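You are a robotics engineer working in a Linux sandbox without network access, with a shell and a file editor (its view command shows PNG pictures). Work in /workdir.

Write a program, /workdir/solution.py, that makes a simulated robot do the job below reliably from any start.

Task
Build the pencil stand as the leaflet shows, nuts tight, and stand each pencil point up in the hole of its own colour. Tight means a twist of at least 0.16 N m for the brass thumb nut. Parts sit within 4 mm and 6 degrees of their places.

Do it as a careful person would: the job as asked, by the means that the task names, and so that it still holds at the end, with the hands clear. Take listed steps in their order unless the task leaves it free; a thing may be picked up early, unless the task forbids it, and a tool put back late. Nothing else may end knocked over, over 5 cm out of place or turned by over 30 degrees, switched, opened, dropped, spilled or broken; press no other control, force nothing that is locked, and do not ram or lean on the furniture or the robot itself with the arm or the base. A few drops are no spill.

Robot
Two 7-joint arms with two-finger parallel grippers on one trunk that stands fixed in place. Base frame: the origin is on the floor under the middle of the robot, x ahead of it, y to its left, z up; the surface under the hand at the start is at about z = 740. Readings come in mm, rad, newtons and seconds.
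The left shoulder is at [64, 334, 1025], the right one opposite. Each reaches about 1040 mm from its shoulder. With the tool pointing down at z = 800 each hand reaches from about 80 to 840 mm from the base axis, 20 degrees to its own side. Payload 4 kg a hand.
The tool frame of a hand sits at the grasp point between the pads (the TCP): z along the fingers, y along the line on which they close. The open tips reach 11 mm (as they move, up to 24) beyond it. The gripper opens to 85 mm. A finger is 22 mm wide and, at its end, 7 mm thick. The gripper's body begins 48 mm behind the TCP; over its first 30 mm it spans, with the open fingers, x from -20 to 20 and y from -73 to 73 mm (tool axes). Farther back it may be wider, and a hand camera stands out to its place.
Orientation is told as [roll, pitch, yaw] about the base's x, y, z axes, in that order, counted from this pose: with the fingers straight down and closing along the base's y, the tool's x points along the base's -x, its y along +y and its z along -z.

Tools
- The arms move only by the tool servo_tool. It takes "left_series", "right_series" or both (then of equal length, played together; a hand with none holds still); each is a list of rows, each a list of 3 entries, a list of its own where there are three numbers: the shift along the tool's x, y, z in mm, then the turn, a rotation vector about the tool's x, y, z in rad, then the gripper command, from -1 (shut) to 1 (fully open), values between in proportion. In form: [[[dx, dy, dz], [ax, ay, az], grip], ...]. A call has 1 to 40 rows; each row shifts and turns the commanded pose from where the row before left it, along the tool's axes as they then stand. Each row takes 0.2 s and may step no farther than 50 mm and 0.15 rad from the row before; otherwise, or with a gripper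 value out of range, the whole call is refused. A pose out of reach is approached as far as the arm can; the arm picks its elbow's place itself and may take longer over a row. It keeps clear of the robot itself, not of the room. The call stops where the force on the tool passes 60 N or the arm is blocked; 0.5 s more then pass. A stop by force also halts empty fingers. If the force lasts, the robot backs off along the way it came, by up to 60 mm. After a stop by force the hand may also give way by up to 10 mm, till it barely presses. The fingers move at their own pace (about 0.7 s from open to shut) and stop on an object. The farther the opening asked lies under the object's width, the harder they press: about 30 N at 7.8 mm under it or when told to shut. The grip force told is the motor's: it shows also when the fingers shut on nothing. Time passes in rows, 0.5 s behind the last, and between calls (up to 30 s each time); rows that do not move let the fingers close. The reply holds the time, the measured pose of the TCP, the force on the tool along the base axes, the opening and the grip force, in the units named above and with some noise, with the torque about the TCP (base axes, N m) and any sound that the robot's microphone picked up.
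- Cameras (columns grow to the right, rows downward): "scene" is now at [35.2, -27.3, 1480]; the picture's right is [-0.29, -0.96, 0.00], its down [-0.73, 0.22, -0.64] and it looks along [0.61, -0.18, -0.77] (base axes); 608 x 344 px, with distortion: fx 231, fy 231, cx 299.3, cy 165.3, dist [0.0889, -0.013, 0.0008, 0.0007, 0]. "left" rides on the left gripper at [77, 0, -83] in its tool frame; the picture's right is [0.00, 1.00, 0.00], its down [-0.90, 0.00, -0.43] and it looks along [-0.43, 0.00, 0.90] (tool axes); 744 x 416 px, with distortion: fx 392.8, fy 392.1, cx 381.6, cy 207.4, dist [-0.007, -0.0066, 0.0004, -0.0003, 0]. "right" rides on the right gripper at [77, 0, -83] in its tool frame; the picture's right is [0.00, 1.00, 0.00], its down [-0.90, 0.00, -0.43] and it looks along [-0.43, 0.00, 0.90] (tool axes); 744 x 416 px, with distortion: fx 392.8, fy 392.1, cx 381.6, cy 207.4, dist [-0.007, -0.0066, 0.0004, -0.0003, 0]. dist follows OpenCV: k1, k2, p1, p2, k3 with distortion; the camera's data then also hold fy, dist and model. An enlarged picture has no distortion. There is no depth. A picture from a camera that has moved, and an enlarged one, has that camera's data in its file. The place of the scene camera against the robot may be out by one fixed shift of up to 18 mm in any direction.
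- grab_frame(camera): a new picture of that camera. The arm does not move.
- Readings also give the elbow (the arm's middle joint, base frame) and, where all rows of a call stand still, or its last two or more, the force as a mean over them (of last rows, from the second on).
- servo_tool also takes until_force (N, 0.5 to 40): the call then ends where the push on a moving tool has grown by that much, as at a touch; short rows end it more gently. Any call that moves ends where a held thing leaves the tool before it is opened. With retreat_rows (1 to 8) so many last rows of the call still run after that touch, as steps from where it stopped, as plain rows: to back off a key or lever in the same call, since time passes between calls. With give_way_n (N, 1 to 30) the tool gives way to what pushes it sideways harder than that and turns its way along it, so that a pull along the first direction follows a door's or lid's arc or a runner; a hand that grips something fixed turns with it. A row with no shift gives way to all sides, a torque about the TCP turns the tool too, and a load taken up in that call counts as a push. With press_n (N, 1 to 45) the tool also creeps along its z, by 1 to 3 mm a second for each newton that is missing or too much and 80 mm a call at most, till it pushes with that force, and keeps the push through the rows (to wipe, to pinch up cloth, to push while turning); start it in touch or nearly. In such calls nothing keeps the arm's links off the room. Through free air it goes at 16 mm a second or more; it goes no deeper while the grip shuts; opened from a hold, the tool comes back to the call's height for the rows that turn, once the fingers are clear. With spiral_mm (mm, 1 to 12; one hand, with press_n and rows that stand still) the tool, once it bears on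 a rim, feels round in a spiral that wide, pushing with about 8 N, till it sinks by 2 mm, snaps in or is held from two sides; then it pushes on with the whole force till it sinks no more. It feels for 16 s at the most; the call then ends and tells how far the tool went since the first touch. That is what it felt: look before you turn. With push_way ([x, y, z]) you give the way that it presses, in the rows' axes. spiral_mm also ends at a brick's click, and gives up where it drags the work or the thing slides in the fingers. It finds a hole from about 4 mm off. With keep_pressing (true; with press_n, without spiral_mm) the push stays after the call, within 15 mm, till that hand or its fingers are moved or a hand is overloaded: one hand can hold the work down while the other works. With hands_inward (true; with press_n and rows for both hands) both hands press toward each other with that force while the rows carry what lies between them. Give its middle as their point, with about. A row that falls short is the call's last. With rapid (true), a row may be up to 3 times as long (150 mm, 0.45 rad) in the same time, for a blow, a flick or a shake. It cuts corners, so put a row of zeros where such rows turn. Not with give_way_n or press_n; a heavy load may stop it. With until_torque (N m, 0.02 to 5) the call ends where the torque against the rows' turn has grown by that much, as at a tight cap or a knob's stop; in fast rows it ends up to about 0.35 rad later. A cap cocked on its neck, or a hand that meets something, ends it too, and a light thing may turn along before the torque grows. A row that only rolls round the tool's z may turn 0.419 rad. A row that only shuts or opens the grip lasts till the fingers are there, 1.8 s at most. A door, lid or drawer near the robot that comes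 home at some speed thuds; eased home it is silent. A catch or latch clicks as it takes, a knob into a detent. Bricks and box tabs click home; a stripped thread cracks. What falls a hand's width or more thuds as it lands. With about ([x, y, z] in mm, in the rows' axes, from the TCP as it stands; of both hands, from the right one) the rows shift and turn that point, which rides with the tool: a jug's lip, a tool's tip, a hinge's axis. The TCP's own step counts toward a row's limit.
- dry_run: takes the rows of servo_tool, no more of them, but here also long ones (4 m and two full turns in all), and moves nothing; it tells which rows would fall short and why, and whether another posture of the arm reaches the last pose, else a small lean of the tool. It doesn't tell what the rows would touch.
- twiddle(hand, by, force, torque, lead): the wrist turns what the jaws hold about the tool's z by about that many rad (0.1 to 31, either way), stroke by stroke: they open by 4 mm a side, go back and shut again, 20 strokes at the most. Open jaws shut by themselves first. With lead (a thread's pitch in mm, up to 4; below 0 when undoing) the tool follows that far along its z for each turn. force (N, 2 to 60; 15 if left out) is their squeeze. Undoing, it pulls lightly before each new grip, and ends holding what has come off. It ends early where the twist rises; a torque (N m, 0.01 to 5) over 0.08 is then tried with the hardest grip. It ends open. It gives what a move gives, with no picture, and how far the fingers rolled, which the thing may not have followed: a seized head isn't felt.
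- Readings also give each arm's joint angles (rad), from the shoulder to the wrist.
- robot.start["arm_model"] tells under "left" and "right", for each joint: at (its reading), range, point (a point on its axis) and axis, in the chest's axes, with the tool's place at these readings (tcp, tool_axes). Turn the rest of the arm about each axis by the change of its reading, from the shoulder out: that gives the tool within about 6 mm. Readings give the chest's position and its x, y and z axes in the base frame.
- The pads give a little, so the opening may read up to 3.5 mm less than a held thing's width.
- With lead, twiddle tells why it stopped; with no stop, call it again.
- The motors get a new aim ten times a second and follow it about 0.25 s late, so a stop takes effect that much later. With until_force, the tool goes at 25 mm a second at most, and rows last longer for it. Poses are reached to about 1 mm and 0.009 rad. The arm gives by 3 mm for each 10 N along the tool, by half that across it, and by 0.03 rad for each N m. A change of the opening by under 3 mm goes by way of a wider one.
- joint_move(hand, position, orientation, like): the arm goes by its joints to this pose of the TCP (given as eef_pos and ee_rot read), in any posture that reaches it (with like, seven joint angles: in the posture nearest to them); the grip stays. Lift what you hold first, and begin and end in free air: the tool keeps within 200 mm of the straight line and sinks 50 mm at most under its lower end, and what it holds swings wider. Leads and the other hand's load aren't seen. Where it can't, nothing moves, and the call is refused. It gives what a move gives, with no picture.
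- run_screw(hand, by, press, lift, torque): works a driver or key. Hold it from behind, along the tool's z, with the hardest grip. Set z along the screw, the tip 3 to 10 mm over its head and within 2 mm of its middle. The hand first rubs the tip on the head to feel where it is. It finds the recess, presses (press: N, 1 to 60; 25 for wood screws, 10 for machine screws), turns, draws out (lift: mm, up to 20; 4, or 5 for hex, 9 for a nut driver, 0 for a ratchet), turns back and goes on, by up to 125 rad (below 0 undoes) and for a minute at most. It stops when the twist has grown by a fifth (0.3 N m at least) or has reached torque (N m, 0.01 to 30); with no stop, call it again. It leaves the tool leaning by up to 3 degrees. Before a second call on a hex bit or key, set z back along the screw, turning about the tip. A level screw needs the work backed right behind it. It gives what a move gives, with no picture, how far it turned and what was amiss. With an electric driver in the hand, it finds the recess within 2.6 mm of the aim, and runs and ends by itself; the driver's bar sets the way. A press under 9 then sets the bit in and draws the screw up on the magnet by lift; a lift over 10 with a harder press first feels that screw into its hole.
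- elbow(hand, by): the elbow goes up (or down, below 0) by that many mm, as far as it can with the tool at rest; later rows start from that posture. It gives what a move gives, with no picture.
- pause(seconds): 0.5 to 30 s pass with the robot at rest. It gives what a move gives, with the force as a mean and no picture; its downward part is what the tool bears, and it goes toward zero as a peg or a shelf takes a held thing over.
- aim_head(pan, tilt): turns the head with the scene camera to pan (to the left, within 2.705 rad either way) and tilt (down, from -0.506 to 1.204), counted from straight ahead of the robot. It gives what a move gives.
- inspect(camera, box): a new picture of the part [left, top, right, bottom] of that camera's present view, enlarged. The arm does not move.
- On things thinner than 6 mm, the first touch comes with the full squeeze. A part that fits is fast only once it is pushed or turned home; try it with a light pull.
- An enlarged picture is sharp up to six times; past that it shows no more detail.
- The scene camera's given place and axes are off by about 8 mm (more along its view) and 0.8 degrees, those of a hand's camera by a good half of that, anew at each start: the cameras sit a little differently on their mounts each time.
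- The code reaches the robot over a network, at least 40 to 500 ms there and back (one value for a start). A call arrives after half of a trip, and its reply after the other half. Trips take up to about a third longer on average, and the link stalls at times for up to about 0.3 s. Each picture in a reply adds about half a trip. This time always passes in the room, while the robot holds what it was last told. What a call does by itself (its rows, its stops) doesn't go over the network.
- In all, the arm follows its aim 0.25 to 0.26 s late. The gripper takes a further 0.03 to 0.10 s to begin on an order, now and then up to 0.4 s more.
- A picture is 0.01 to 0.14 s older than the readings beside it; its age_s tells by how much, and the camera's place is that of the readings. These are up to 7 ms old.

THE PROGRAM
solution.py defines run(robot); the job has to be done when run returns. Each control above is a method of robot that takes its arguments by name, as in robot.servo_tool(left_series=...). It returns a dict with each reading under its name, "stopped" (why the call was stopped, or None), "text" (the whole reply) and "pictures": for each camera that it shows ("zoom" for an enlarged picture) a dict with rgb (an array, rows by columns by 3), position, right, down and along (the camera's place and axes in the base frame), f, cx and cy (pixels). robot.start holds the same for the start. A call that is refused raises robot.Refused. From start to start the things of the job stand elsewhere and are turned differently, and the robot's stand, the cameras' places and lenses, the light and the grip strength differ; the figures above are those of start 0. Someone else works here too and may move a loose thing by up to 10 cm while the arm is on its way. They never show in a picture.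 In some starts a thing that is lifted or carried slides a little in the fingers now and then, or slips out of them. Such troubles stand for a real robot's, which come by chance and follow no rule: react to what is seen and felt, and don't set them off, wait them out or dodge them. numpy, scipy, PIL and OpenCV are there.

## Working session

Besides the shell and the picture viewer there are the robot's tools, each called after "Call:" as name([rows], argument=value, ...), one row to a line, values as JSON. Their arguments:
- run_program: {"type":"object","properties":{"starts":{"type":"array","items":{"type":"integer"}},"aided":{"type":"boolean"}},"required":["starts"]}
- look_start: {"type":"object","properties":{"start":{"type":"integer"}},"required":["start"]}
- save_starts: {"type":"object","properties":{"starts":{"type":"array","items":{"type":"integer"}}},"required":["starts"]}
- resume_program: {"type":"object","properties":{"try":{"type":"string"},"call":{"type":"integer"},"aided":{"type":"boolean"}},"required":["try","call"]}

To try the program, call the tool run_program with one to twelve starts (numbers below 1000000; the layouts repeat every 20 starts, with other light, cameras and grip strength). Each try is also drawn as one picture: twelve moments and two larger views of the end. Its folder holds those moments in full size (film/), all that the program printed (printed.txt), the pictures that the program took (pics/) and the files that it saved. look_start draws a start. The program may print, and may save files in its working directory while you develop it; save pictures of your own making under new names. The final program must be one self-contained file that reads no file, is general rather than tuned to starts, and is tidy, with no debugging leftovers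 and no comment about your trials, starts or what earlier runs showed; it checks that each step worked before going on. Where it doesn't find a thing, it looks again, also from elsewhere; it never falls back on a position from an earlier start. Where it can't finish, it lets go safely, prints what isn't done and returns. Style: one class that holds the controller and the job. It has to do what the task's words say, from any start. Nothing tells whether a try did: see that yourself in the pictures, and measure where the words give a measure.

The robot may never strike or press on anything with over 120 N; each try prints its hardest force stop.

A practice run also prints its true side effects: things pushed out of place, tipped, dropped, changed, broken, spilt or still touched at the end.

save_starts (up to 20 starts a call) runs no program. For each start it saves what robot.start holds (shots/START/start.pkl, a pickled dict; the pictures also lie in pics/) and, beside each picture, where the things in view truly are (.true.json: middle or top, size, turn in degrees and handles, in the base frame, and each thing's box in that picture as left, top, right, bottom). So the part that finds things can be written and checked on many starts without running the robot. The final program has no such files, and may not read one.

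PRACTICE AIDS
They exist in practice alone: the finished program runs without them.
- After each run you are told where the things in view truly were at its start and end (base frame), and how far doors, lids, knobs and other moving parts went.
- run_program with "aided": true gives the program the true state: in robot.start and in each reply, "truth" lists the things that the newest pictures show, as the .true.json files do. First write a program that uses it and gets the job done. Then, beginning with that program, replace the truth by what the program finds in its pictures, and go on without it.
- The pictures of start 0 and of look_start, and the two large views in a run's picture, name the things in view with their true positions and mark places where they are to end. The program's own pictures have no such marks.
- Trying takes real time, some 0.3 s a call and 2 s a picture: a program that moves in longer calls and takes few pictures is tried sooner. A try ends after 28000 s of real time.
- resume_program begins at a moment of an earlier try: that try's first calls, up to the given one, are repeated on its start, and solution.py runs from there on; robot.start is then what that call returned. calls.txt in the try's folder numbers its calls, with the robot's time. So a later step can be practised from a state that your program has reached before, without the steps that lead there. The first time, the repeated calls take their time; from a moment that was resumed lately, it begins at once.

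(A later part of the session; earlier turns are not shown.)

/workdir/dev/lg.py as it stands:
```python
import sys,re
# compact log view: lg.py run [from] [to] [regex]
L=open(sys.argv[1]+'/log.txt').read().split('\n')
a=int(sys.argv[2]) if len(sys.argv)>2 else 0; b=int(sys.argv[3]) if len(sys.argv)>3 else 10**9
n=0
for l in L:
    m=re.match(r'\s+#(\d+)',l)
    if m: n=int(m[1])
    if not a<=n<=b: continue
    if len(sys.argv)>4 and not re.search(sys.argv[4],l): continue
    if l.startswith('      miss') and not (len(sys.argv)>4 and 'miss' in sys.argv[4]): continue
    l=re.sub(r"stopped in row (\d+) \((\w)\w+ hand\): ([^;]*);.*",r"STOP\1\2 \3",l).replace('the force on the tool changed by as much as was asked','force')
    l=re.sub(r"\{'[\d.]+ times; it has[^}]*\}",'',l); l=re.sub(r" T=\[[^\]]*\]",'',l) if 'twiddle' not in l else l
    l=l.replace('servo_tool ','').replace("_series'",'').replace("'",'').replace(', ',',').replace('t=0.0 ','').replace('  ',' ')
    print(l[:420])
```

Call:
run_program(starts=[0,12,14,15], aided=true)

```text
start 0: the program ran to its end; ended at 223 s after 101 calls; force stops 0; side effects: pencil mist grey is still touched; picture: runs/017_start0/film.png
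truly, at the start (base frame, mm): stone stand base middle [612.0, -211.0, 786.0], turned -90.0 degrees; walnut spacer middle [656.0, 45.0, 773.0], turned 45.0 degrees; walnut spacer middle [766.0, -34.0, 765.0], turned -28.0 degrees; walnut spacer middle [650.0, -94.0, 765.0], turned -180.0 degrees; colour wheel ring middle [630.0, 168.0, 764.0], turned -15.0 degrees; teal brush cup middle [796.0, 99.0, 782.0], turned 91.0 degrees; signal red pencil middle [681.0, -507.0, 760.0], turned 175.0 degrees; bright orange pencil middle [694.0, -383.0, 760.0], turned 175.0 degrees; canary yellow pencil middle [679.0, -582.0, 760.0], turned -5.0 degrees; meadow green pencil middle [688.0, -433.0, 760.0], turned 175.0 degrees; lake teal pencil middle [699.0, -333.0, 760.0], turned 175.0 degrees; true blue pencil middle [683.0, -533.0, 760.0], turned -5.0 degrees; royal purple pencil middle [686.0, -458.0, 760.0], turned 175.0 degrees; lotus pink pencil middle [675.0, -607.0, 760.0], turned 175.0 degrees; chalk white pencil middle [694.0, -408.0, 760.0], turned 175.0 degrees; mist grey pencil middle [677.0, -557.0, 760.0], turned 175.0 degrees
truly, at the end (base frame, mm): stone stand base middle [612.0, -211.0, 786.0], turned -90.0 degrees; walnut spacer middle [656.0, 45.0, 773.0], turned 45.0 degrees; walnut spacer middle [766.0, -34.0, 765.0], turned -28.0 degrees; walnut spacer middle [650.0, -94.0, 765.0], turned -180.0 degrees; colour wheel ring middle [630.0, 168.0, 764.0], turned -15.0 degrees; teal brush cup middle [796.0, 99.0, 782.0], turned 91.0 degrees; signal red pencil middle [368.0, -417.0, 744.0], turned -57.0 degrees; bright orange pencil middle [694.0, -383.0, 760.0], turned 175.0 degrees; canary yellow pencil middle [447.0, -512.0, 827.0], turned 116.0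 degrees; meadow green pencil middle [688.0, -433.0, 760.0], turned 175.0 degrees; lake teal pencil middle [699.0, -334.0, 760.0], turned 175.0 degrees; true blue pencil middle [683.0, -533.0, 760.0], turned -5.0 degrees; royal purple pencil middle [686.0, -458.0, 760.0], turned 175.0 degrees; lotus pink pencil middle [675.0, -608.0, 760.0], turned 175.0 degrees; chalk white pencil middle [694.0, -409.0, 760.0], turned 175.0 degrees; mist grey pencil middle [433.0, -446.0, 848.0], turned -166.0 degrees
Traceback (most recent call last):
  File "solution.py", line 1445, in run
    job.turn_upright()
    ~~~~~~~~~~~~~~~~^^
  File "solution.py", line 1413, in g
    try: r = f(*a, **k)
             ~^^^^^^^^^
  File "solution.py", line 1338, in turn_upright
    self.hand_over("right", "left", p + self.load("right").at + taken * axis - place, 110 - taken)
    ~~~~~~~~~~~~~~^^^^^^^^^^^^^^^^^^^^^^^^^^^^^^^^^^^^^^^^^^^^^^^^^^^^^^^^^^^^^^^^^^^^^^^^^^^^^^^^
  File "solution.py", line 1413, in g
    try: r = f(*a, **k)
             ~^^^^^^^^^
  File "solution.py", line 1319, in hand_over
    if self.grip(taker, 0) < 3:
       ~~~~~~~~~^^^^^^^^^^
  File "solution.py", line 835, in grip
    self.play({hand: [self.aim[hand]]})
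    ~~~~~~~~~^^^^^^^^^^^^^^^^^^^^^^^^^^
  File "solution.py", line 808, in play
    raise RuntimeError(f"the {held.kind} slipped out of the {hand} hand")
RuntimeError: the pencil slipped out of the right hand

15 222.5

start 12: the program ran to its end; ended at 231 s after 125 calls; force stops 0; side effects: none; picture: runs/017_start12/film.png
truly, at the start (base frame, mm): stone stand base middle [557.0, -196.0, 786.0], turned -93.0 degrees; walnut spacer middle [522.0, -93.0, 765.0], turned -114.0 degrees; walnut spacer middle [443.0, -33.0, 765.0], turned 152.0 degrees; walnut spacer middle [443.0, 115.0, 765.0], turned 24.0 degrees; colour wheel ring middle [588.0, 160.0, 764.0], turned -15.0 degrees; teal brush cup middle [697.0, -134.0, 782.0], turned 124.0 degrees; signal red pencil middle [593.0, -520.0, 760.0], turned -179.0 degrees; bright orange pencil middle [592.0, -395.0, 760.0], turned -179.0 degrees; canary yellow pencil middle [599.0, -595.0, 760.0], turned 1.0 degrees; meadow green pencil middle [591.0, -445.0, 760.0], turned -179.0 degrees; lake teal pencil middle [590.0, -345.0, 760.0], turned -179.0 degrees; true blue pencil middle [597.0, -545.0, 760.0], turned 1.0 degrees; royal purple pencil middle [591.0, -470.0, 760.0], turned -179.0 degrees; lotus pink pencil middle [597.0, -620.0, 760.0], turned -179.0 degrees; chalk white pencil middle [594.0, -420.0, 760.0], turned -179.0 degrees; mist grey pencil middle [594.0, -570.0, 760.0], turned -179.0 degrees
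truly, at the end (base frame, mm): stone stand base middle [557.0, -196.0, 786.0], turned -93.0 degrees; walnut spacer middle [522.0, -93.0, 765.0], turned -114.0 degrees; walnut spacer middle [443.0, -33.0, 765.0], turned 152.0 degrees; walnut spacer middle [443.0, 115.0, 765.0], turned 24.0 degrees; colour wheel ring middle [588.0, 160.0, 764.0], turned -15.0 degrees; teal brush cup middle [697.0, -134.0, 782.0], turned 124.0 degrees; signal red pencil middle [325.0, -464.0, 744.0], turned -37.0 degrees; bright orange pencil middle [592.0, -395.0, 760.0], turned -178.0 degrees; canary yellow pencil middle [444.0, -401.0, 744.0], turned -62.0 degrees; meadow green pencil middle [591.0, -445.0, 760.0], turned -179.0 degrees; lake teal pencil middle [591.0, -346.0, 760.0], turned -179.0 degrees; true blue pencil middle [597.0, -545.0, 760.0], turned 2.0 degrees; royal purple pencil middle [592.0, -470.0, 760.0], turned -179.0 degrees; lotus pink pencil middle [597.0, -620.0, 760.0], turned -178.0 degrees; chalk white pencil middle [408.0, -445.0, 752.0], turned -162.0 degrees; mist grey pencil middle [426.0, -538.0, 744.0], turned 113.0 degrees
Traceback (most recent call last):
  File "solution.py", line 1463, in run
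    job.scan(centre, 300)
    ~~~~~~~~^^^^^^^^^^^^^
  File "solution.py", line 1413, in g
    try: r = f(*a, **k)
             ~^^^^^^^^^
  File "solution.py", line 1280, in scan
    self.travel(right=self.viewpoint("right", centre, rad(heading), 22, distance, [heading]))
    ~~~~~~~~~~~^^^^^^^^^^^^^^^^^^^^^^^^^^^^^^^^^^^^^^^^^^^^^^^^^^^^^^^^^^^^^^^^^^^^^^^^^^^^^^
  File "solution.py", line 883, in travel
    raise RuntimeError(f"a hand was stopped on its way: {stop}")
RuntimeError: a hand was stopped on its way: right hand out of reach, approached as far as the arm can

14 230.7

start 14: the program ran to its end; ended at 250 s after 129 calls; force stops 0; side effects: pencil chalk white on the floor; picture: runs/017_start14/film.png
truly, at the start (base frame, mm): stone stand base middle [502.0, -199.0, 786.0], turned 86.0 degrees; walnut spacer middle [494.0, 117.0, 765.0], turned 86.0 degrees; walnut spacer middle [446.0, 25.0, 765.0], turned 159.0 degrees; walnut spacer middle [633.0, -198.0, 765.0], turned 161.0 degrees; colour wheel ring middle [638.0, 160.0, 764.0], turned -15.0 degrees; teal brush cup middle [768.0, -179.0, 782.0], turned 2.0 degrees; signal red pencil middle [677.0, -530.0, 760.0], turned -177.0 degrees; bright orange pencil middle [672.0, -405.0, 760.0], turned -177.0 degrees; canary yellow pencil middle [685.0, -604.0, 760.0], turned 3.0 degrees; meadow green pencil middle [673.0, -455.0, 760.0], turned -177.0 degrees; lake teal pencil middle [669.0, -355.0, 760.0], turned -177.0 degrees; true blue pencil middle [683.0, -555.0, 760.0], turned 3.0 degrees; royal purple pencil middle [674.0, -480.0, 760.0], turned -177.0 degrees; lotus pink pencil middle [685.0, -630.0, 760.0], turned -177.0 degrees; chalk white pencil middle [675.0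, -430.0, 760.0], turned -177.0 degrees; mist grey pencil middle [680.0, -580.0, 760.0], turned -177.0 degrees
truly, at the end (base frame, mm): stone stand base middle [502.0, -199.0, 786.0], turned 86.0 degrees; walnut spacer middle [494.0, 117.0, 765.0], turned 86.0 degrees; walnut spacer middle [446.0, 25.0, 765.0], turned 159.0 degrees; walnut spacer middle [633.0, -198.0, 765.0], turned 161.0 degrees; colour wheel ring middle [638.0, 160.0, 764.0], turned -15.0 degrees; teal brush cup middle [768.0, -179.0, 782.0], turned 2.0 degrees; signal red pencil middle [371.0, -382.0, 744.0], turned -62.0 degrees; bright orange pencil middle [673.0, -407.0, 760.0], turned -177.0 degrees; canary yellow pencil middle [309.0, -415.0, 744.0], turned -39.0 degrees; meadow green pencil middle [673.0, -457.0, 760.0], turned -177.0 degrees; lake teal pencil middle [670.0, -356.0, 760.0], turned -177.0 degrees; true blue pencil middle [683.0, -556.0, 760.0], turned 3.0 degrees; royal purple pencil middle [675.0, -482.0, 760.0], turned -177.0 degrees; lotus pink pencil middle [685.0, -631.0, 760.0], turned -177.0 degrees; chalk white pencil middle [440.0, -888.0, 4.0], turned 177.0 degrees; mist grey pencil middle [474.0, -325.0, 744.0], turned 165.0 degrees
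Traceback (most recent call last):
  File "solution.py", line 1463, in run
    job.scan(centre, 300)
    ~~~~~~~~^^^^^^^^^^^^^
  File "solution.py", line 1413, in g
    try: r = f(*a, **k)
             ~^^^^^^^^^
  File "solution.py", line 1280, in scan
    self.travel(right=self.viewpoint("right", centre, rad(heading), 22, distance, [heading]))
    ~~~~~~~~~~~^^^^^^^^^^^^^^^^^^^^^^^^^^^^^^^^^^^^^^^^^^^^^^^^^^^^^^^^^^^^^^^^^^^^^^^^^^^^^^
  File "solution.py", line 883, in travel
    raise RuntimeError(f"a hand was stopped on its way: {stop}")
RuntimeError: a hand was stopped on its way: right hand out of reach, approached as far as the arm can

14 250.2

start 15: the program ran to its end; ended at 191 s after 95 calls; force stops 0; side effects: none; picture: runs/017_start15/film.png
truly, at the start (base frame, mm): stone stand base middle [670.0, -212.0, 786.0], turned 87.0 degrees; walnut spacer middle [458.0, -184.0, 765.0], turned 58.0 degrees; walnut spacer middle [455.0, -109.0, 765.0], turned 44.0 degrees; walnut spacer middle [451.0, -17.0, 765.0], turned -45.0 degrees; colour wheel ring middle [588.0, 160.0, 764.0], turned -15.0 degrees; teal brush cup middle [655.0, -117.0, 776.0], turned -49.0 degrees; signal red pencil middle [606.0, -532.0, 760.0], turned 174.0 degrees; bright orange pencil middle [621.0, -408.0, 760.0], turned 174.0 degrees; canary yellow pencil middle [603.0, -608.0, 760.0], turned -6.0 degrees; meadow green pencil middle [614.0, -458.0, 760.0], turned 174.0 degrees; lake teal pencil middle [626.0, -359.0, 760.0], turned 174.0 degrees; true blue pencil middle [608.0, -558.0, 760.0], turned -6.0 degrees; royal purple pencil middle [611.0, -483.0, 760.0], turned 174.0 degrees; lotus pink pencil middle [598.0, -632.0, 760.0], turned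 174.0 degrees; chalk white pencil middle [621.0, -433.0, 760.0], turned 174.0 degrees; mist grey pencil middle [601.0, -582.0, 760.0], turned 174.0 degrees
truly, at the end (base frame, mm): stone stand base middle [670.0, -212.0, 786.0], turned 87.0 degrees; walnut spacer middle [458.0, -184.0, 765.0], turned 58.0 degrees; walnut spacer middle [455.0, -109.0, 765.0], turned 44.0 degrees; walnut spacer middle [451.0, -17.0, 765.0], turned -45.0 degrees; colour wheel ring middle [588.0, 160.0, 764.0], turned -15.0 degrees; teal brush cup middle [655.0, -117.0, 776.0], turned -49.0 degrees; signal red pencil middle [335.0, -445.0, 744.0], turned -34.0 degrees; bright orange pencil middle [621.0, -407.0, 760.0], turned 174.0 degrees; canary yellow pencil middle [406.0, -402.0, 744.0], turned -72.0 degrees; meadow green pencil middle [614.0, -457.0, 760.0], turned 174.0 degrees; lake teal pencil middle [626.0, -358.0, 760.0], turned 174.0 degrees; true blue pencil middle [608.0, -557.0, 760.0], turned -6.0 degrees; royal purple pencil middle [612.0, -482.0, 760.0], turned 174.0 degrees; lotus pink pencil middle [598.0, -631.0, 760.0], turned 174.0 degrees; chalk white pencil middle [621.0, -432.0, 760.0], turned 174.0 degrees; mist grey pencil middle [602.0, -581.0, 760.0], turned 174.0 degrees
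Traceback (most recent call last):
  File "solution.py", line 1440, in run
    job.pick(pencil, *job.pencil_grip(pencil), pencil)
    ~~~~~~~~^^^^^^^^^^^^^^^^^^^^^^^^^^^^^^^^^^^^^^^^^^
  File "solution.py", line 1413, in g
    try: r = f(*a, **k)
             ~^^^^^^^^^
  File "solution.py", line 1129, in pick
    raise RuntimeError(f"the fingers did not close on the {part.kind}")
RuntimeError: the fingers did not close on the pencil

16 191.2
```

```bash
cd /workdir; python3 dev/lg.py runs/017_start0 18 101 | cut -c1-260
```

```text
 #18 t=51.4 {left: 20} left p=[466.2,-211.6,932.5] F=[-0.5,0.1,-0.7] w=85.1 ff=0.1 j=[1.4,0.8,0.2,1.3,0.9,0.9,-1.8] 
 #19 inspect {camera: left,box: [200,67,562,269]} 
 #20 t=56.1 {left: 13} left p=[610.8,-87.8,899.1] F=[0.0,0.3,0.7] w=85.1 ff=0.0 j=[-0.2,1.4,-1.5,1.3,0.9,0.8,0.7] 
 #21 inspect {camera: left,box: [176,59,589,290]} 
 #22 t=62.5 {left: 18} left p=[400.8,521.7,1033.1] F=[-0.1,0.0,0.1] w=85.1 ff=0.2 j=[-1.7,0.8,-1.8,1.8,0.7,1.3,0.2] 
< calibrate [view,view,view,view]
[<ring [630. 168. 764.] [0. 0. 1.] 0>,<cup [795.8 98.7 782.7] [-0.015 -0.006 1.  ] 0.6>,<spacer [656.  45. 774.4] [-0.008 0.01  1.  ] 0.77>,<spacer [765.6 -33.1 766.7] [-0.016 0.007 1.  ] 0.66>,<spacer [649.9 -93.7 765.9] [-0.012 0.009 1.  ] 0.6>,<nut [ 719.9 
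TRAY [ 684.01 -451.84 756. ] [ 685.6 -480.1 760. ]
> scan [[ 684.01 -451.84 756. ],300] 
 #23 t=71.7 {right: 9} right p=[610.0,-516.3,929.1] F=[-0.3,0.4,0.4] w=85.3 ff=0.0 j=[-0.9,0.7,-0.5,1.6,-0.4,0.7,0.8] 
 #24 inspect {camera: right,box: [38,0,725,384]} 
 #25 t=75.7 {right: 7} right p=[608.3,-387.6,929.6] F=[0.0,0.4,0.3] w=85.3 ff=0.1 j=[0.5,0.5,0.5,1.9,0.4,0.3,-0.3] 
 #26 inspect {camera: right,box: [38,0,724,383]} 
< scan [view,view]
> bring_left [] 
 #27 t=84.2 joint_move {hand: left,position: [381.52990503872275,-345.80872652425944,1000.0],orientation: [-3.3306690738754696e-16,1.3707963267948968,1.8325957145940457],like: [1.1,0.7,0,1.6,0,-1.0,0]} left p=[381.9,-345.6,1000.0] F=[1.3,0.3,-0.2] w=85.1 ff=0.
 #28 t=86.6 {left: 7} left p=[382.1,-347.8,847.5] F=[-0.6,-0.4,0.2] w=30.1 ff=0.0 j=[0.8,1.3,-0.2,1.7,0.4,-1.3,0.2] 
> pencil_grip [<redpencil [ 681. -507.  760.9] [ 0.996 -0.087 0.  ] 0>] 
< pencil_grip [[ 702.92 -508.92 782.52],R(z=[ 0. 0. -1.],x=[ 1.  -0.09 0. ]),15]
> pick [<redpencil [ 681. -507.  760.9] [ 0.996 -0.087 0.  ] 0>,[ 702.92 -508.92 782.52],R(z=[ 0. 0. -1.],x=[ 1.  -0.09 0. ]),15,<redpencil [ 681. -507.  760.9] [ 0.996 -0.087 0.  ] 0>] 
 #29 t=90.6 {right: 9} right p=[704.1,-508.1,819.5] F=[-0.8,0.4,-0.2] w=15.7 ff=0.0 j=[-0.2,1.1,0.1,0.8,-0.1,1.3,0.2] 
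 #30 inspect {camera: right,box: [0,0,744,416]} 
SEEN <redpencil [ 681.1 -506.3 760.9] [ 0.996 -0.087 -0.  ] 0> 0.61 [ 0.06 0.73 -0. ]
 #31 t=92.1 {right: 1} right p=[701.5,-507.8,808.8] F=[-0.2,0.1,0.4] w=15.7 ff=0.0 j=[-0.2,1.1,0.1,0.8,-0.1,1.2,0.2] 
 #32 t=93.1 {right: 1} right p=[702.0,-509.1,807.9] F=[0.6,0.1,-0.5] w=15.7 ff=0.2 j=[-0.2,1.1,0.1,0.8,-0.1,1.2,0.2] 
 #33 t=95.2 {right: 6,until_force: 6} right p=[702.6,-510.4,782.2] F=[0.4,-0.4,-0.4] w=15.7 ff=0.0 j=[-0.2,1.1,0.1,0.9,-0.1,1.2,0.2] 
 #34 t=96.4 {right: 1} right p=[702.6,-510.2,782.3] F=[0.2,-0.3,-0.3] w=8.0 ff=29.4 j=[-0.2,1.1,0.1,0.9,-0.1,1.2,0.2] 
 #35 t=97.4 {right: 1} right p=[701.7,-510.5,809.1] F=[0.0,1.1,-0.4] w=7.6 ff=30.2 j=[-0.2,1.1,0.1,0.8,-0.1,1.2,0.2] 
HELD <redpencil [-21.8  0.  21.4] [ 1.  -0.003 -0.  ] 0>
> turn_upright [] 
 #36 t=101.1 {right: 9,left: 9} left p=[381.5,-346.4,852.3] F=[0.1,0.1,0.3] w=30.1 ff=0.1 j=[0.5,1.5,-0.8,1.7,0.6,-1.1,-0.9] right p=[451.6,-444.4,870.7] F=[0.3,-1.2,-1.1] w=7.6 ff=30.2 j=[-0.3,0.5,-0.0,1.9,0.0,0.8,0.6] 
 #37 t=102.3 {left: 2} left p=[399.7,-410.0,850.9] F=[-0.8,0.0,0.1] w=30.1 ff=0.2 j=[0.6,1.5,-0.8,1.5,0.5,-1.0,-1.0] 
> hand_over [right,left,[ 403.45 -441.51 849.34],134.20] 
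 #38 t=104.5 {left: 7,until_force: 4} left p=[404.7,-442.4,848.8] F=[0.7,0.1,-0.2] w=30.1 ff=0.0 j=[0.6,1.5,-0.8,1.4,0.5,-0.9,-1.0] 
 #39 t=106.0 {left: 1} left p=[404.8,-442.7,848.4] F=[-0.1,0.8,1.1] w=7.6 ff=29.9 j=[0.6,1.5,-0.8,1.4,0.5,-0.9,-1.0] 
HANDED <redpencil [23.2 1. 14.9] [ 1.   0.  -0.008] 0>
> release [right,134.20,30.00] 
 #40 t=107.2 {right: 1} right p=[451.6,-444.2,869.9] F=[-0.2,-0.6,-0.1] w=29.8 ff=0.0 j=[-0.3,0.5,-0.0,1.9,0.0,0.8,0.6] 
 #41 t=109.0 {right: 4} right p=[454.0,-441.8,1004.5] F=[0.6,-0.6,0.4] w=29.8 ff=0.1 j=[-0.3,0.3,-0.0,1.7,0.0,1.2,0.5] 
< release <redpencil [ 430.8 -449.9 849.5] [0.964 0.266 0.002] 0>
 #42 t=111.1 {left: 5} left p=[403.7,-442.7,849.2] F=[0.1,1.0,-0.1] w=7.6 ff=29.6 j=[0.9,1.3,-0.2,1.4,0.4,-1.1,0.1] 
 #43 t=112.3 {right: 2} right p=[407.1,-455.6,995.2] F=[-0.2,-0.7,0.3] w=29.8 ff=0.1 j=[-0.4,0.2,-0.0,1.8,0.0,1.1,0.6] 
> hand_over [left,right,[ 406.89 -455.51 944.58],95] 
 #44 t=115.4 {right: 11,until_force: 4} right p=[407.5,-455.5,944.1] F=[-0.6,0.0,-0.3] w=29.8 ff=0.1 j=[-0.4,0.3,-0.0,1.9,0.0,1.0,0.6] 
 #45 t=116.8 {right: 1} right p=[407.6,-455.5,944.4] F=[0.1,0.5,-0.3] w=7.5 ff=29.9 j=[-0.4,0.3,-0.0,1.9,0.0,1.0,0.6] 
HANDED <redpencil [-1. -0.1 71.5] [ 0.001 -0.003 -1.  ] 0>
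> release [left,95,30.00] 
 #46 t=118.2 {left: 1} left p=[403.4,-442.7,849.6] F=[0.0,0.0,0.1] w=30.4 ff=0.2 j=[0.9,1.3,-0.2,1.4,0.4,-1.1,0.1] 
 #47 t=119.7 {left: 3} left p=[380.9,-349.1,850.2] F=[-0.4,-0.2,0.4] w=30.4 ff=0.0 j=[0.9,1.3,-0.2,1.7,0.4,-1.3,0.1] 
< release <redpencil [ 406.9 -456.  872.9] [-0.004 0.008 1.  ] 0>
 #48 inspect {camera: right,box: [117,104,646,400]} 
 #49 inspect {camera: left,box: [81,5,691,346]} 
 #50 t=122.2 {right: 3} right p=[406.3,-455.2,1014.8] F=[1.1,-0.3,-1.1] w=7.5 ff=29.9 j=[-0.3,0.2,0.0,1.8,0.0,1.2,0.6] 
> carry_round [0] 
 #51 t=128.0 {right: 24} right p=[670.2,-211.1,991.2] F=[-0.4,-0.2,-0.8] w=7.5 ff=30.3 j=[0.1,0.8,-0.3,0.8,0.2,1.5,1.3] 
< carry_round R(z=[ 0. 0. -1.],x=[0.01 1.  0. ])
 #52 inspect {camera: right,box: [91,6,521,247]} 
> sink [0,R(z=[ 0. 0. -1.],x=[0.01 1.  0. ])] 
 #53 t=130.3 {right: 1} right p=[666.8,-208.5,990.2] F=[-0.8,0.6,-0.1] w=7.5 ff=30.1 j=[0.1,0.8,-0.3,0.8,0.2,1.5,1.3] 
ABOVE [-0.77 0.45 6.35]
 #54 t=135.1 {right: 23,until_force: 4} right p=[666.2,-207.5,924.7] F=[1.0,0.1,0.8] w=7.5 ff=29.9 j=[0.1,0.9,-0.3,1.0,0.2,1.3,1.2] {stopped: "STOP15r force
SUNK [ -1.05  2.88 -59.15]
 #55 t=136.7 {right: 4} right p=[667.6,-206.2,1005.7] F=[-0.5,-0.1,-1.1] w=7.5 ff=29.7 j=[0.1,0.8,-0.3,0.7,0.2,1.6,1.3] 
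 #56 t=139.8 {right: 11} right p=[433.9,-516.8,1043.3] F=[-0.3,0.5,-0.2] w=7.5 ff=30.0 j=[-0.5,0.3,-0.0,1.5,0.0,1.3,0.7] 
> release [right,60] 
 #57 t=141.1 {right: 1} right p=[435.3,-516.3,1044.0] F=[0.0,0.2,0.4] w=15.5 ff=0.1 j=[-0.5,0.3,-0.0,1.5,0.0,1.3,0.7] {heard: thud}
 #58 t=142.3 {right: 2} right p=[437.5,-513.5,1102.2] F=[0.1,-0.3,-0.1] w=15.5 ff=0.0 j=[-0.5,0.3,-0.0,1.4,0.0,1.5,0.7] 
< release <redpencil [ 432.5 -517.3 971.8] [0.007 0.004 1.  ] 0>
> pencil_grip [<yellowpencil [ 679. -582.  760.9] [-0.996 0.087 0.  ] 0>] 
< pencil_grip [[ 657.08 -580.08 782.52],R(z=[ 0. 0. -1.],x=[ 1.  -0.09 -0. ]),15]
> pick [<yellowpencil [ 679. -582.  760.9] [-0.996 0.087 0.  ] 0>,[ 657.08 -580.08 782.52],R(z=[ 0. 0. -1.],x=[ 1.  -0.09 -0. ]),15,<yellowpencil [ 679. -582.  760.9] [-0.996 0.087 0.  ] 0>] 
 #59 t=146.3 {right: 12} right p=[660.2,-572.5,819.3] F=[-0.6,-0.3,-0.7] w=15.5 ff=0.0 j=[-0.4,1.0,0.1,0.9,-0.1,1.2,0.3] 
 #60 inspect {camera: right,box: [0,0,744,416]} 
SEEN <yellowpencil [ 679. -582.1 760.9] [-0.996 0.087 0.  ] 0> 0.83 [-0.01 -0.09 -0. ]
 #61 t=147.8 {right: 1} right p=[655.9,-581.0,806.6] F=[0.5,1.0,1.9] w=15.5 ff=0.1 j=[-0.4,1.0,0.1,1.0,-0.1,1.1,0.3] 
 #62 t=148.8 {right: 1} right p=[656.3,-582.8,806.1] F=[0.4,0.5,0.1] w=15.5 ff=0.0 j=[-0.4,1.0,0.1,1.0,-0.1,1.2,0.3] 
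 #63 t=149.8 {right: 1} right p=[655.5,-581.4,806.6] F=[-0.6,0.5,0.5] w=15.5 ff=0.1 j=[-0.4,1.0,0.1,1.0,-0.1,1.1,0.3] 
 #64 t=151.7 {right: 5,until_force: 6} right p=[656.9,-580.5,780.1] F=[-0.8,0.3,0.3] w=15.5 ff=0.1 j=[-0.4,1.1,0.1,1.0,-0.1,1.1,0.3] 
 #65 t=152.9 {right: 1} right p=[657.0,-580.6,780.6] F=[-0.6,0.1,0.7] w=7.6 ff=30.1 j=[-0.4,1.1,0.1,1.0,-0.1,1.1,0.3] 
 #66 t=153.9 {right: 1} right p=[657.3,-580.6,805.9] F=[-0.6,0.1,-1.0] w=7.6 ff=30.7 j=[-0.4,1.0,0.1,1.0,-0.0,1.2,0.3] 
HELD <yellowpencil [22.  0. 19.8] [-1.   0.002 -0.002] 0>
> turn_upright [] 
 #67 t=157.8 {right: 10,left: 10} left p=[382.0,-345.6,850.4] F=[0.3,0.3,-1.2] w=30.4 ff=0.1 j=[1.2,1.3,0.3,1.8,0.2,-1.5,1.2] right p=[365.8,-464.3,869.1] F=[0.8,-0.3,0.4] w=7.6 ff=30.5 j=[-0.5,0.3,-0.1,2.1,0.0,0.7,0.7] 
 #68 t=159.1 {left: 2} left p=[400.4,-409.1,849.5] F=[-0.1,0.5,-0.7] w=30.4 ff=0.0 j=[1.2,1.3,0.3,1.5,0.2,-1.3,1.2] 
> hand_over [right,left,[ 406.19 -437.67 849.41],134.00] 
 #69 t=161.3 {left: 7,until_force: 4} left p=[406.4,-438.8,849.9] F=[-0.5,-0.5,0.0] w=30.4 ff=0.0 j=[1.2,1.3,0.3,1.4,0.2,-1.2,1.2] 
 #70 t=163.4 {left: 1} left p=[406.6,-439.1,849.8] F=[1.5,0.8,0.8] w=7.5 ff=29.8 j=[1.2,1.3,0.3,1.4,0.2,-1.2,1.2] 
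HANDED <yellowpencil [23.9 -0.9 15.5] [ 1.  -0.002 0.007] 0>
> release [right,134.00,30.00] 
 #71 t=165.1 {right: 1} right p=[365.8,-465.2,870.6] F=[0.8,0.7,-0.4] w=29.5 ff=0.1 j=[-0.5,0.3,-0.1,2.1,0.0,0.7,0.7] 
 #72 t=166.7 {right: 4} right p=[365.0,-466.6,1004.9] F=[0.3,0.1,-0.5] w=29.5 ff=0.1 j=[-0.5,0.1,-0.1,1.9,0.0,1.1,0.7] 
< release <yellowpencil [ 387.2 -459.  850.6] [-0.965 -0.264 -0.  ] 0>
 #73 t=168.8 {left: 5} left p=[405.3,-439.6,850.5] F=[-0.8,-0.8,0.4] w=7.5 ff=30.2 j=[0.9,1.3,-0.3,1.4,0.4,-1.1,0.1] 
 #74 t=170.6 {right: 1} right p=[409.4,-455.9,999.7] F=[0.1,-0.3,-0.4] w=29.5 ff=0.0 j=[-0.4,0.2,-0.1,1.8,0.0,1.1,0.6] 
> hand_over [left,right,[ 409.18 -453.66 946.62],95] 
 #75 t=173.6 {right: 11,until_force: 4} right p=[407.2,-455.0,943.9] F=[-0.7,-0.2,0.6] w=29.5 ff=0.0 j=[-0.4,0.3,-0.1,1.9,0.0,1.0,0.6] 
 #76 t=175.0 {right: 1} right p=[407.1,-454.9,944.4] F=[0.0,1.6,0.8] w=7.5 ff=29.6 j=[-0.4,0.3,-0.1,1.9,0.0,1.0,0.6] 
HANDED <yellowpencil [ 2. -1.2 70.7] [ 0.001 -0.002 -1.  ] 0>
> release [left,95,30.00] 
 #77 t=177.2 {left: 1} left p=[404.9,-439.2,848.9] F=[-0.4,0.0,-0.1] w=30.4 ff=0.0 j=[0.9,1.3,-0.3,1.4,0.4,-1.1,0.1] 
 #78 t=178.6 {left: 3} left p=[379.1,-348.8,849.2] F=[-0.1,1.4,-0.2] w=30.4 ff=0.1 j=[0.8,1.3,-0.3,1.7,0.4,-1.3,0.2] 
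< release <yellowpencil [ 408.7 -452.9 873.7] [ 0.001 -0.003 1.  ] 0>
 #79 inspect {camera: right,box: [113,96,650,396]} 
 #80 inspect {camera: left,box: [73,2,684,345]} 
 #81 t=181.7 {right: 3} right p=[408.2,-453.9,1012.6] F=[0.6,0.4,-0.8] w=7.5 ff=30.0 j=[-0.4,0.2,-0.1,1.8,0.0,1.2,0.6] 
> carry_round [2] 
 #82 t=185.7 {right: 15} right p=[638.5,-256.8,993.3] F=[-0.4,0.5,0.4] w=7.5 ff=29.7 j=[0.0,0.7,-0.2,1.0,0.1,1.4,0.3] 
< carry_round R(z=[ 0. 0. -1.],x=[0.87 0.5 0. ])
 #83 inspect {camera: right,box: [101,8,527,247]} 
> sink [2,R(z=[ 0. 0. -1.],x=[0.87 0.5 0. ])] 
 #84 t=187.2 {right: 1} right p=[637.2,-260.9,988.9] F=[-0.5,0.1,-0.4] w=7.5 ff=29.4 j=[0.0,0.7,-0.2,1.0,0.1,1.4,0.3] 
ABOVE [-0.63 -0.99 5.84]
 #85 t=193.0 {right: 23,until_force: 4} right p=[637.3,-261.5,914.3] F=[1.4,-0.2,-0.2] w=7.5 ff=29.7 j=[0.0,0.8,-0.2,1.2,0.1,1.2,0.3] {stopped: "STOP20r force
SUNK [ -0.25 -1.43 -68.76]
 #86 t=194.6 {right: 4} right p=[636.0,-260.5,992.1] F=[0.1,-0.2,-0.4] w=7.5 ff=29.6 j=[0.0,0.7,-0.2,1.0,0.1,1.4,0.3] 
 #87 t=198.1 {right: 9} right p=[443.7,-512.0,1042.3] F=[-0.2,0.3,-0.5] w=7.5 ff=29.7 j=[-0.5,0.3,-0.1,1.5,0.0,1.3,0.7] 
> release [right,60] 
 #88 t=200.0 {right: 1} right p=[442.7,-513.0,1042.2] F=[-0.4,0.1,-0.4] w=15.7 ff=0.0 j=[-0.5,0.3,-0.1,1.5,0.0,1.3,0.7] {heard: thud}
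 #89 t=201.5 {right: 3} right p=[440.9,-511.3,1100.8] F=[0.1,-1.2,-1.0] w=15.7 ff=0.0 j=[-0.5,0.3,-0.1,1.4,0.0,1.5,0.7] 
< release <yellowpencil [ 445.8 -512.  971.6] [-0.   0.007 1.  ] 0>
> pencil_grip [<greypencil [ 677. -557.  760.9] [ 0.996 -0.087 0.  ] 0>] 
< pencil_grip [[ 698.92 -558.92 782.52],R(z=[ 0. 0. -1.],x=[ 1.  -0.09 0. ]),15]
> pick [<greypencil [ 677. -557.  760.9] [ 0.996 -0.087 0.  ] 0>,[ 698.92 -558.92 782.52],R(z=[ 0. 0. -1.],x=[ 1.  -0.09 0. ]),15,<greypencil [ 677. -557.  760.9] [ 0.996 -0.087 0.  ] 0>] 
 #90 t=205.4 {right: 13} right p=[700.7,-557.6,817.5] F=[0.1,-0.3,2.0] w=15.7 ff=0.1 j=[-0.3,1.1,0.0,0.7,-0.0,1.3,0.3] 
 #91 inspect {camera: right,box: [0,0,744,416]} 
SEEN <greypencil [ 677. -557.2 760.9] [ 0.996 -0.087 -0.  ] 0> 0.66 [-0.02 -0.23 0. ]
 #92 t=207.0 {right: 1} right p=[698.0,-559.6,805.4] F=[0.2,0.1,0.5] w=15.7 ff=0.1 j=[-0.3,1.1,0.0,0.8,-0.0,1.3,0.3] 
 #93 t=208.1 {right: 1} right p=[696.6,-560.3,806.3] F=[0.0,-0.3,0.2] w=15.7 ff=0.0 j=[-0.3,1.1,0.0,0.8,-0.0,1.3,0.3] 
 #94 t=209.1 {right: 1} right p=[697.8,-559.2,808.4] F=[0.2,0.4,0.1] w=15.7 ff=0.0 j=[-0.3,1.1,0.0,0.8,-0.0,1.3,0.3] 
 #95 t=211.2 {right: 6,until_force: 6} right p=[697.3,-560.4,782.7] F=[0.2,0.3,0.8] w=15.7 ff=0.0 j=[-0.3,1.1,0.0,0.8,-0.0,1.2,0.3] 
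 #96 t=212.4 {right: 1} right p=[697.3,-560.3,783.3] F=[-0.2,-0.4,0.5] w=7.8 ff=30.1 j=[-0.3,1.1,0.0,0.8,-0.0,1.2,0.3] 
 #97 t=213.6 {right: 1} right p=[697.7,-560.6,807.8] F=[0.2,0.4,0.3] w=7.1 ff=29.9 j=[-0.3,1.1,0.0,0.8,-0.0,1.3,0.3] 
HELD <greypencil [-20.5  0.  22.4] [ 1.  -0.001 0.  ] 0>
> turn_upright [] 
 #98 t=217.4 {right: 9,left: 9} left p=[381.1,-347.7,849.9] F=[-0.7,0.5,-0.8] w=30.4 ff=0.0 j=[0.5,1.5,-0.8,1.7,0.6,-1.1,-0.9] right p=[452.3,-441.7,872.0] F=[-0.2,0.1,-0.3] w=7.1 ff=29.8 j=[-0.3,0.5,-0.1,1.9,0.1,0.8,0.5] 
 #99 t=218.7 {left: 2} left p=[399.7,-408.5,847.1] F=[0.2,0.3,-0.1] w=30.4 ff=0.1 j=[0.6,1.5,-0.8,1.5,0.6,-1.0,-1.0] 
> hand_over [right,left,[ 403.78 -439.09 849.59],135.49] 
 #100 t=221.0 {left: 7,until_force: 4} left p=[402.7,-441.2,851.3] F=[-0.2,0.4,-1.7] w=30.4 ff=0.1 j=[0.6,1.5,-0.8,1.4,0.5,-0.9,-1.0] 
 #101 t=222.5 {left: 1} left p=[402.6,-440.9,848.7] F=[1.4,-0.1,-1.4] w=8.0 ff=30.2 j=[0.6,1.5,-0.8,1.4,0.5,-0.9,-1.0] 
! hand_over the pencil slipped out of the right hand
! turn_upright the pencil slipped out of the right hand
```

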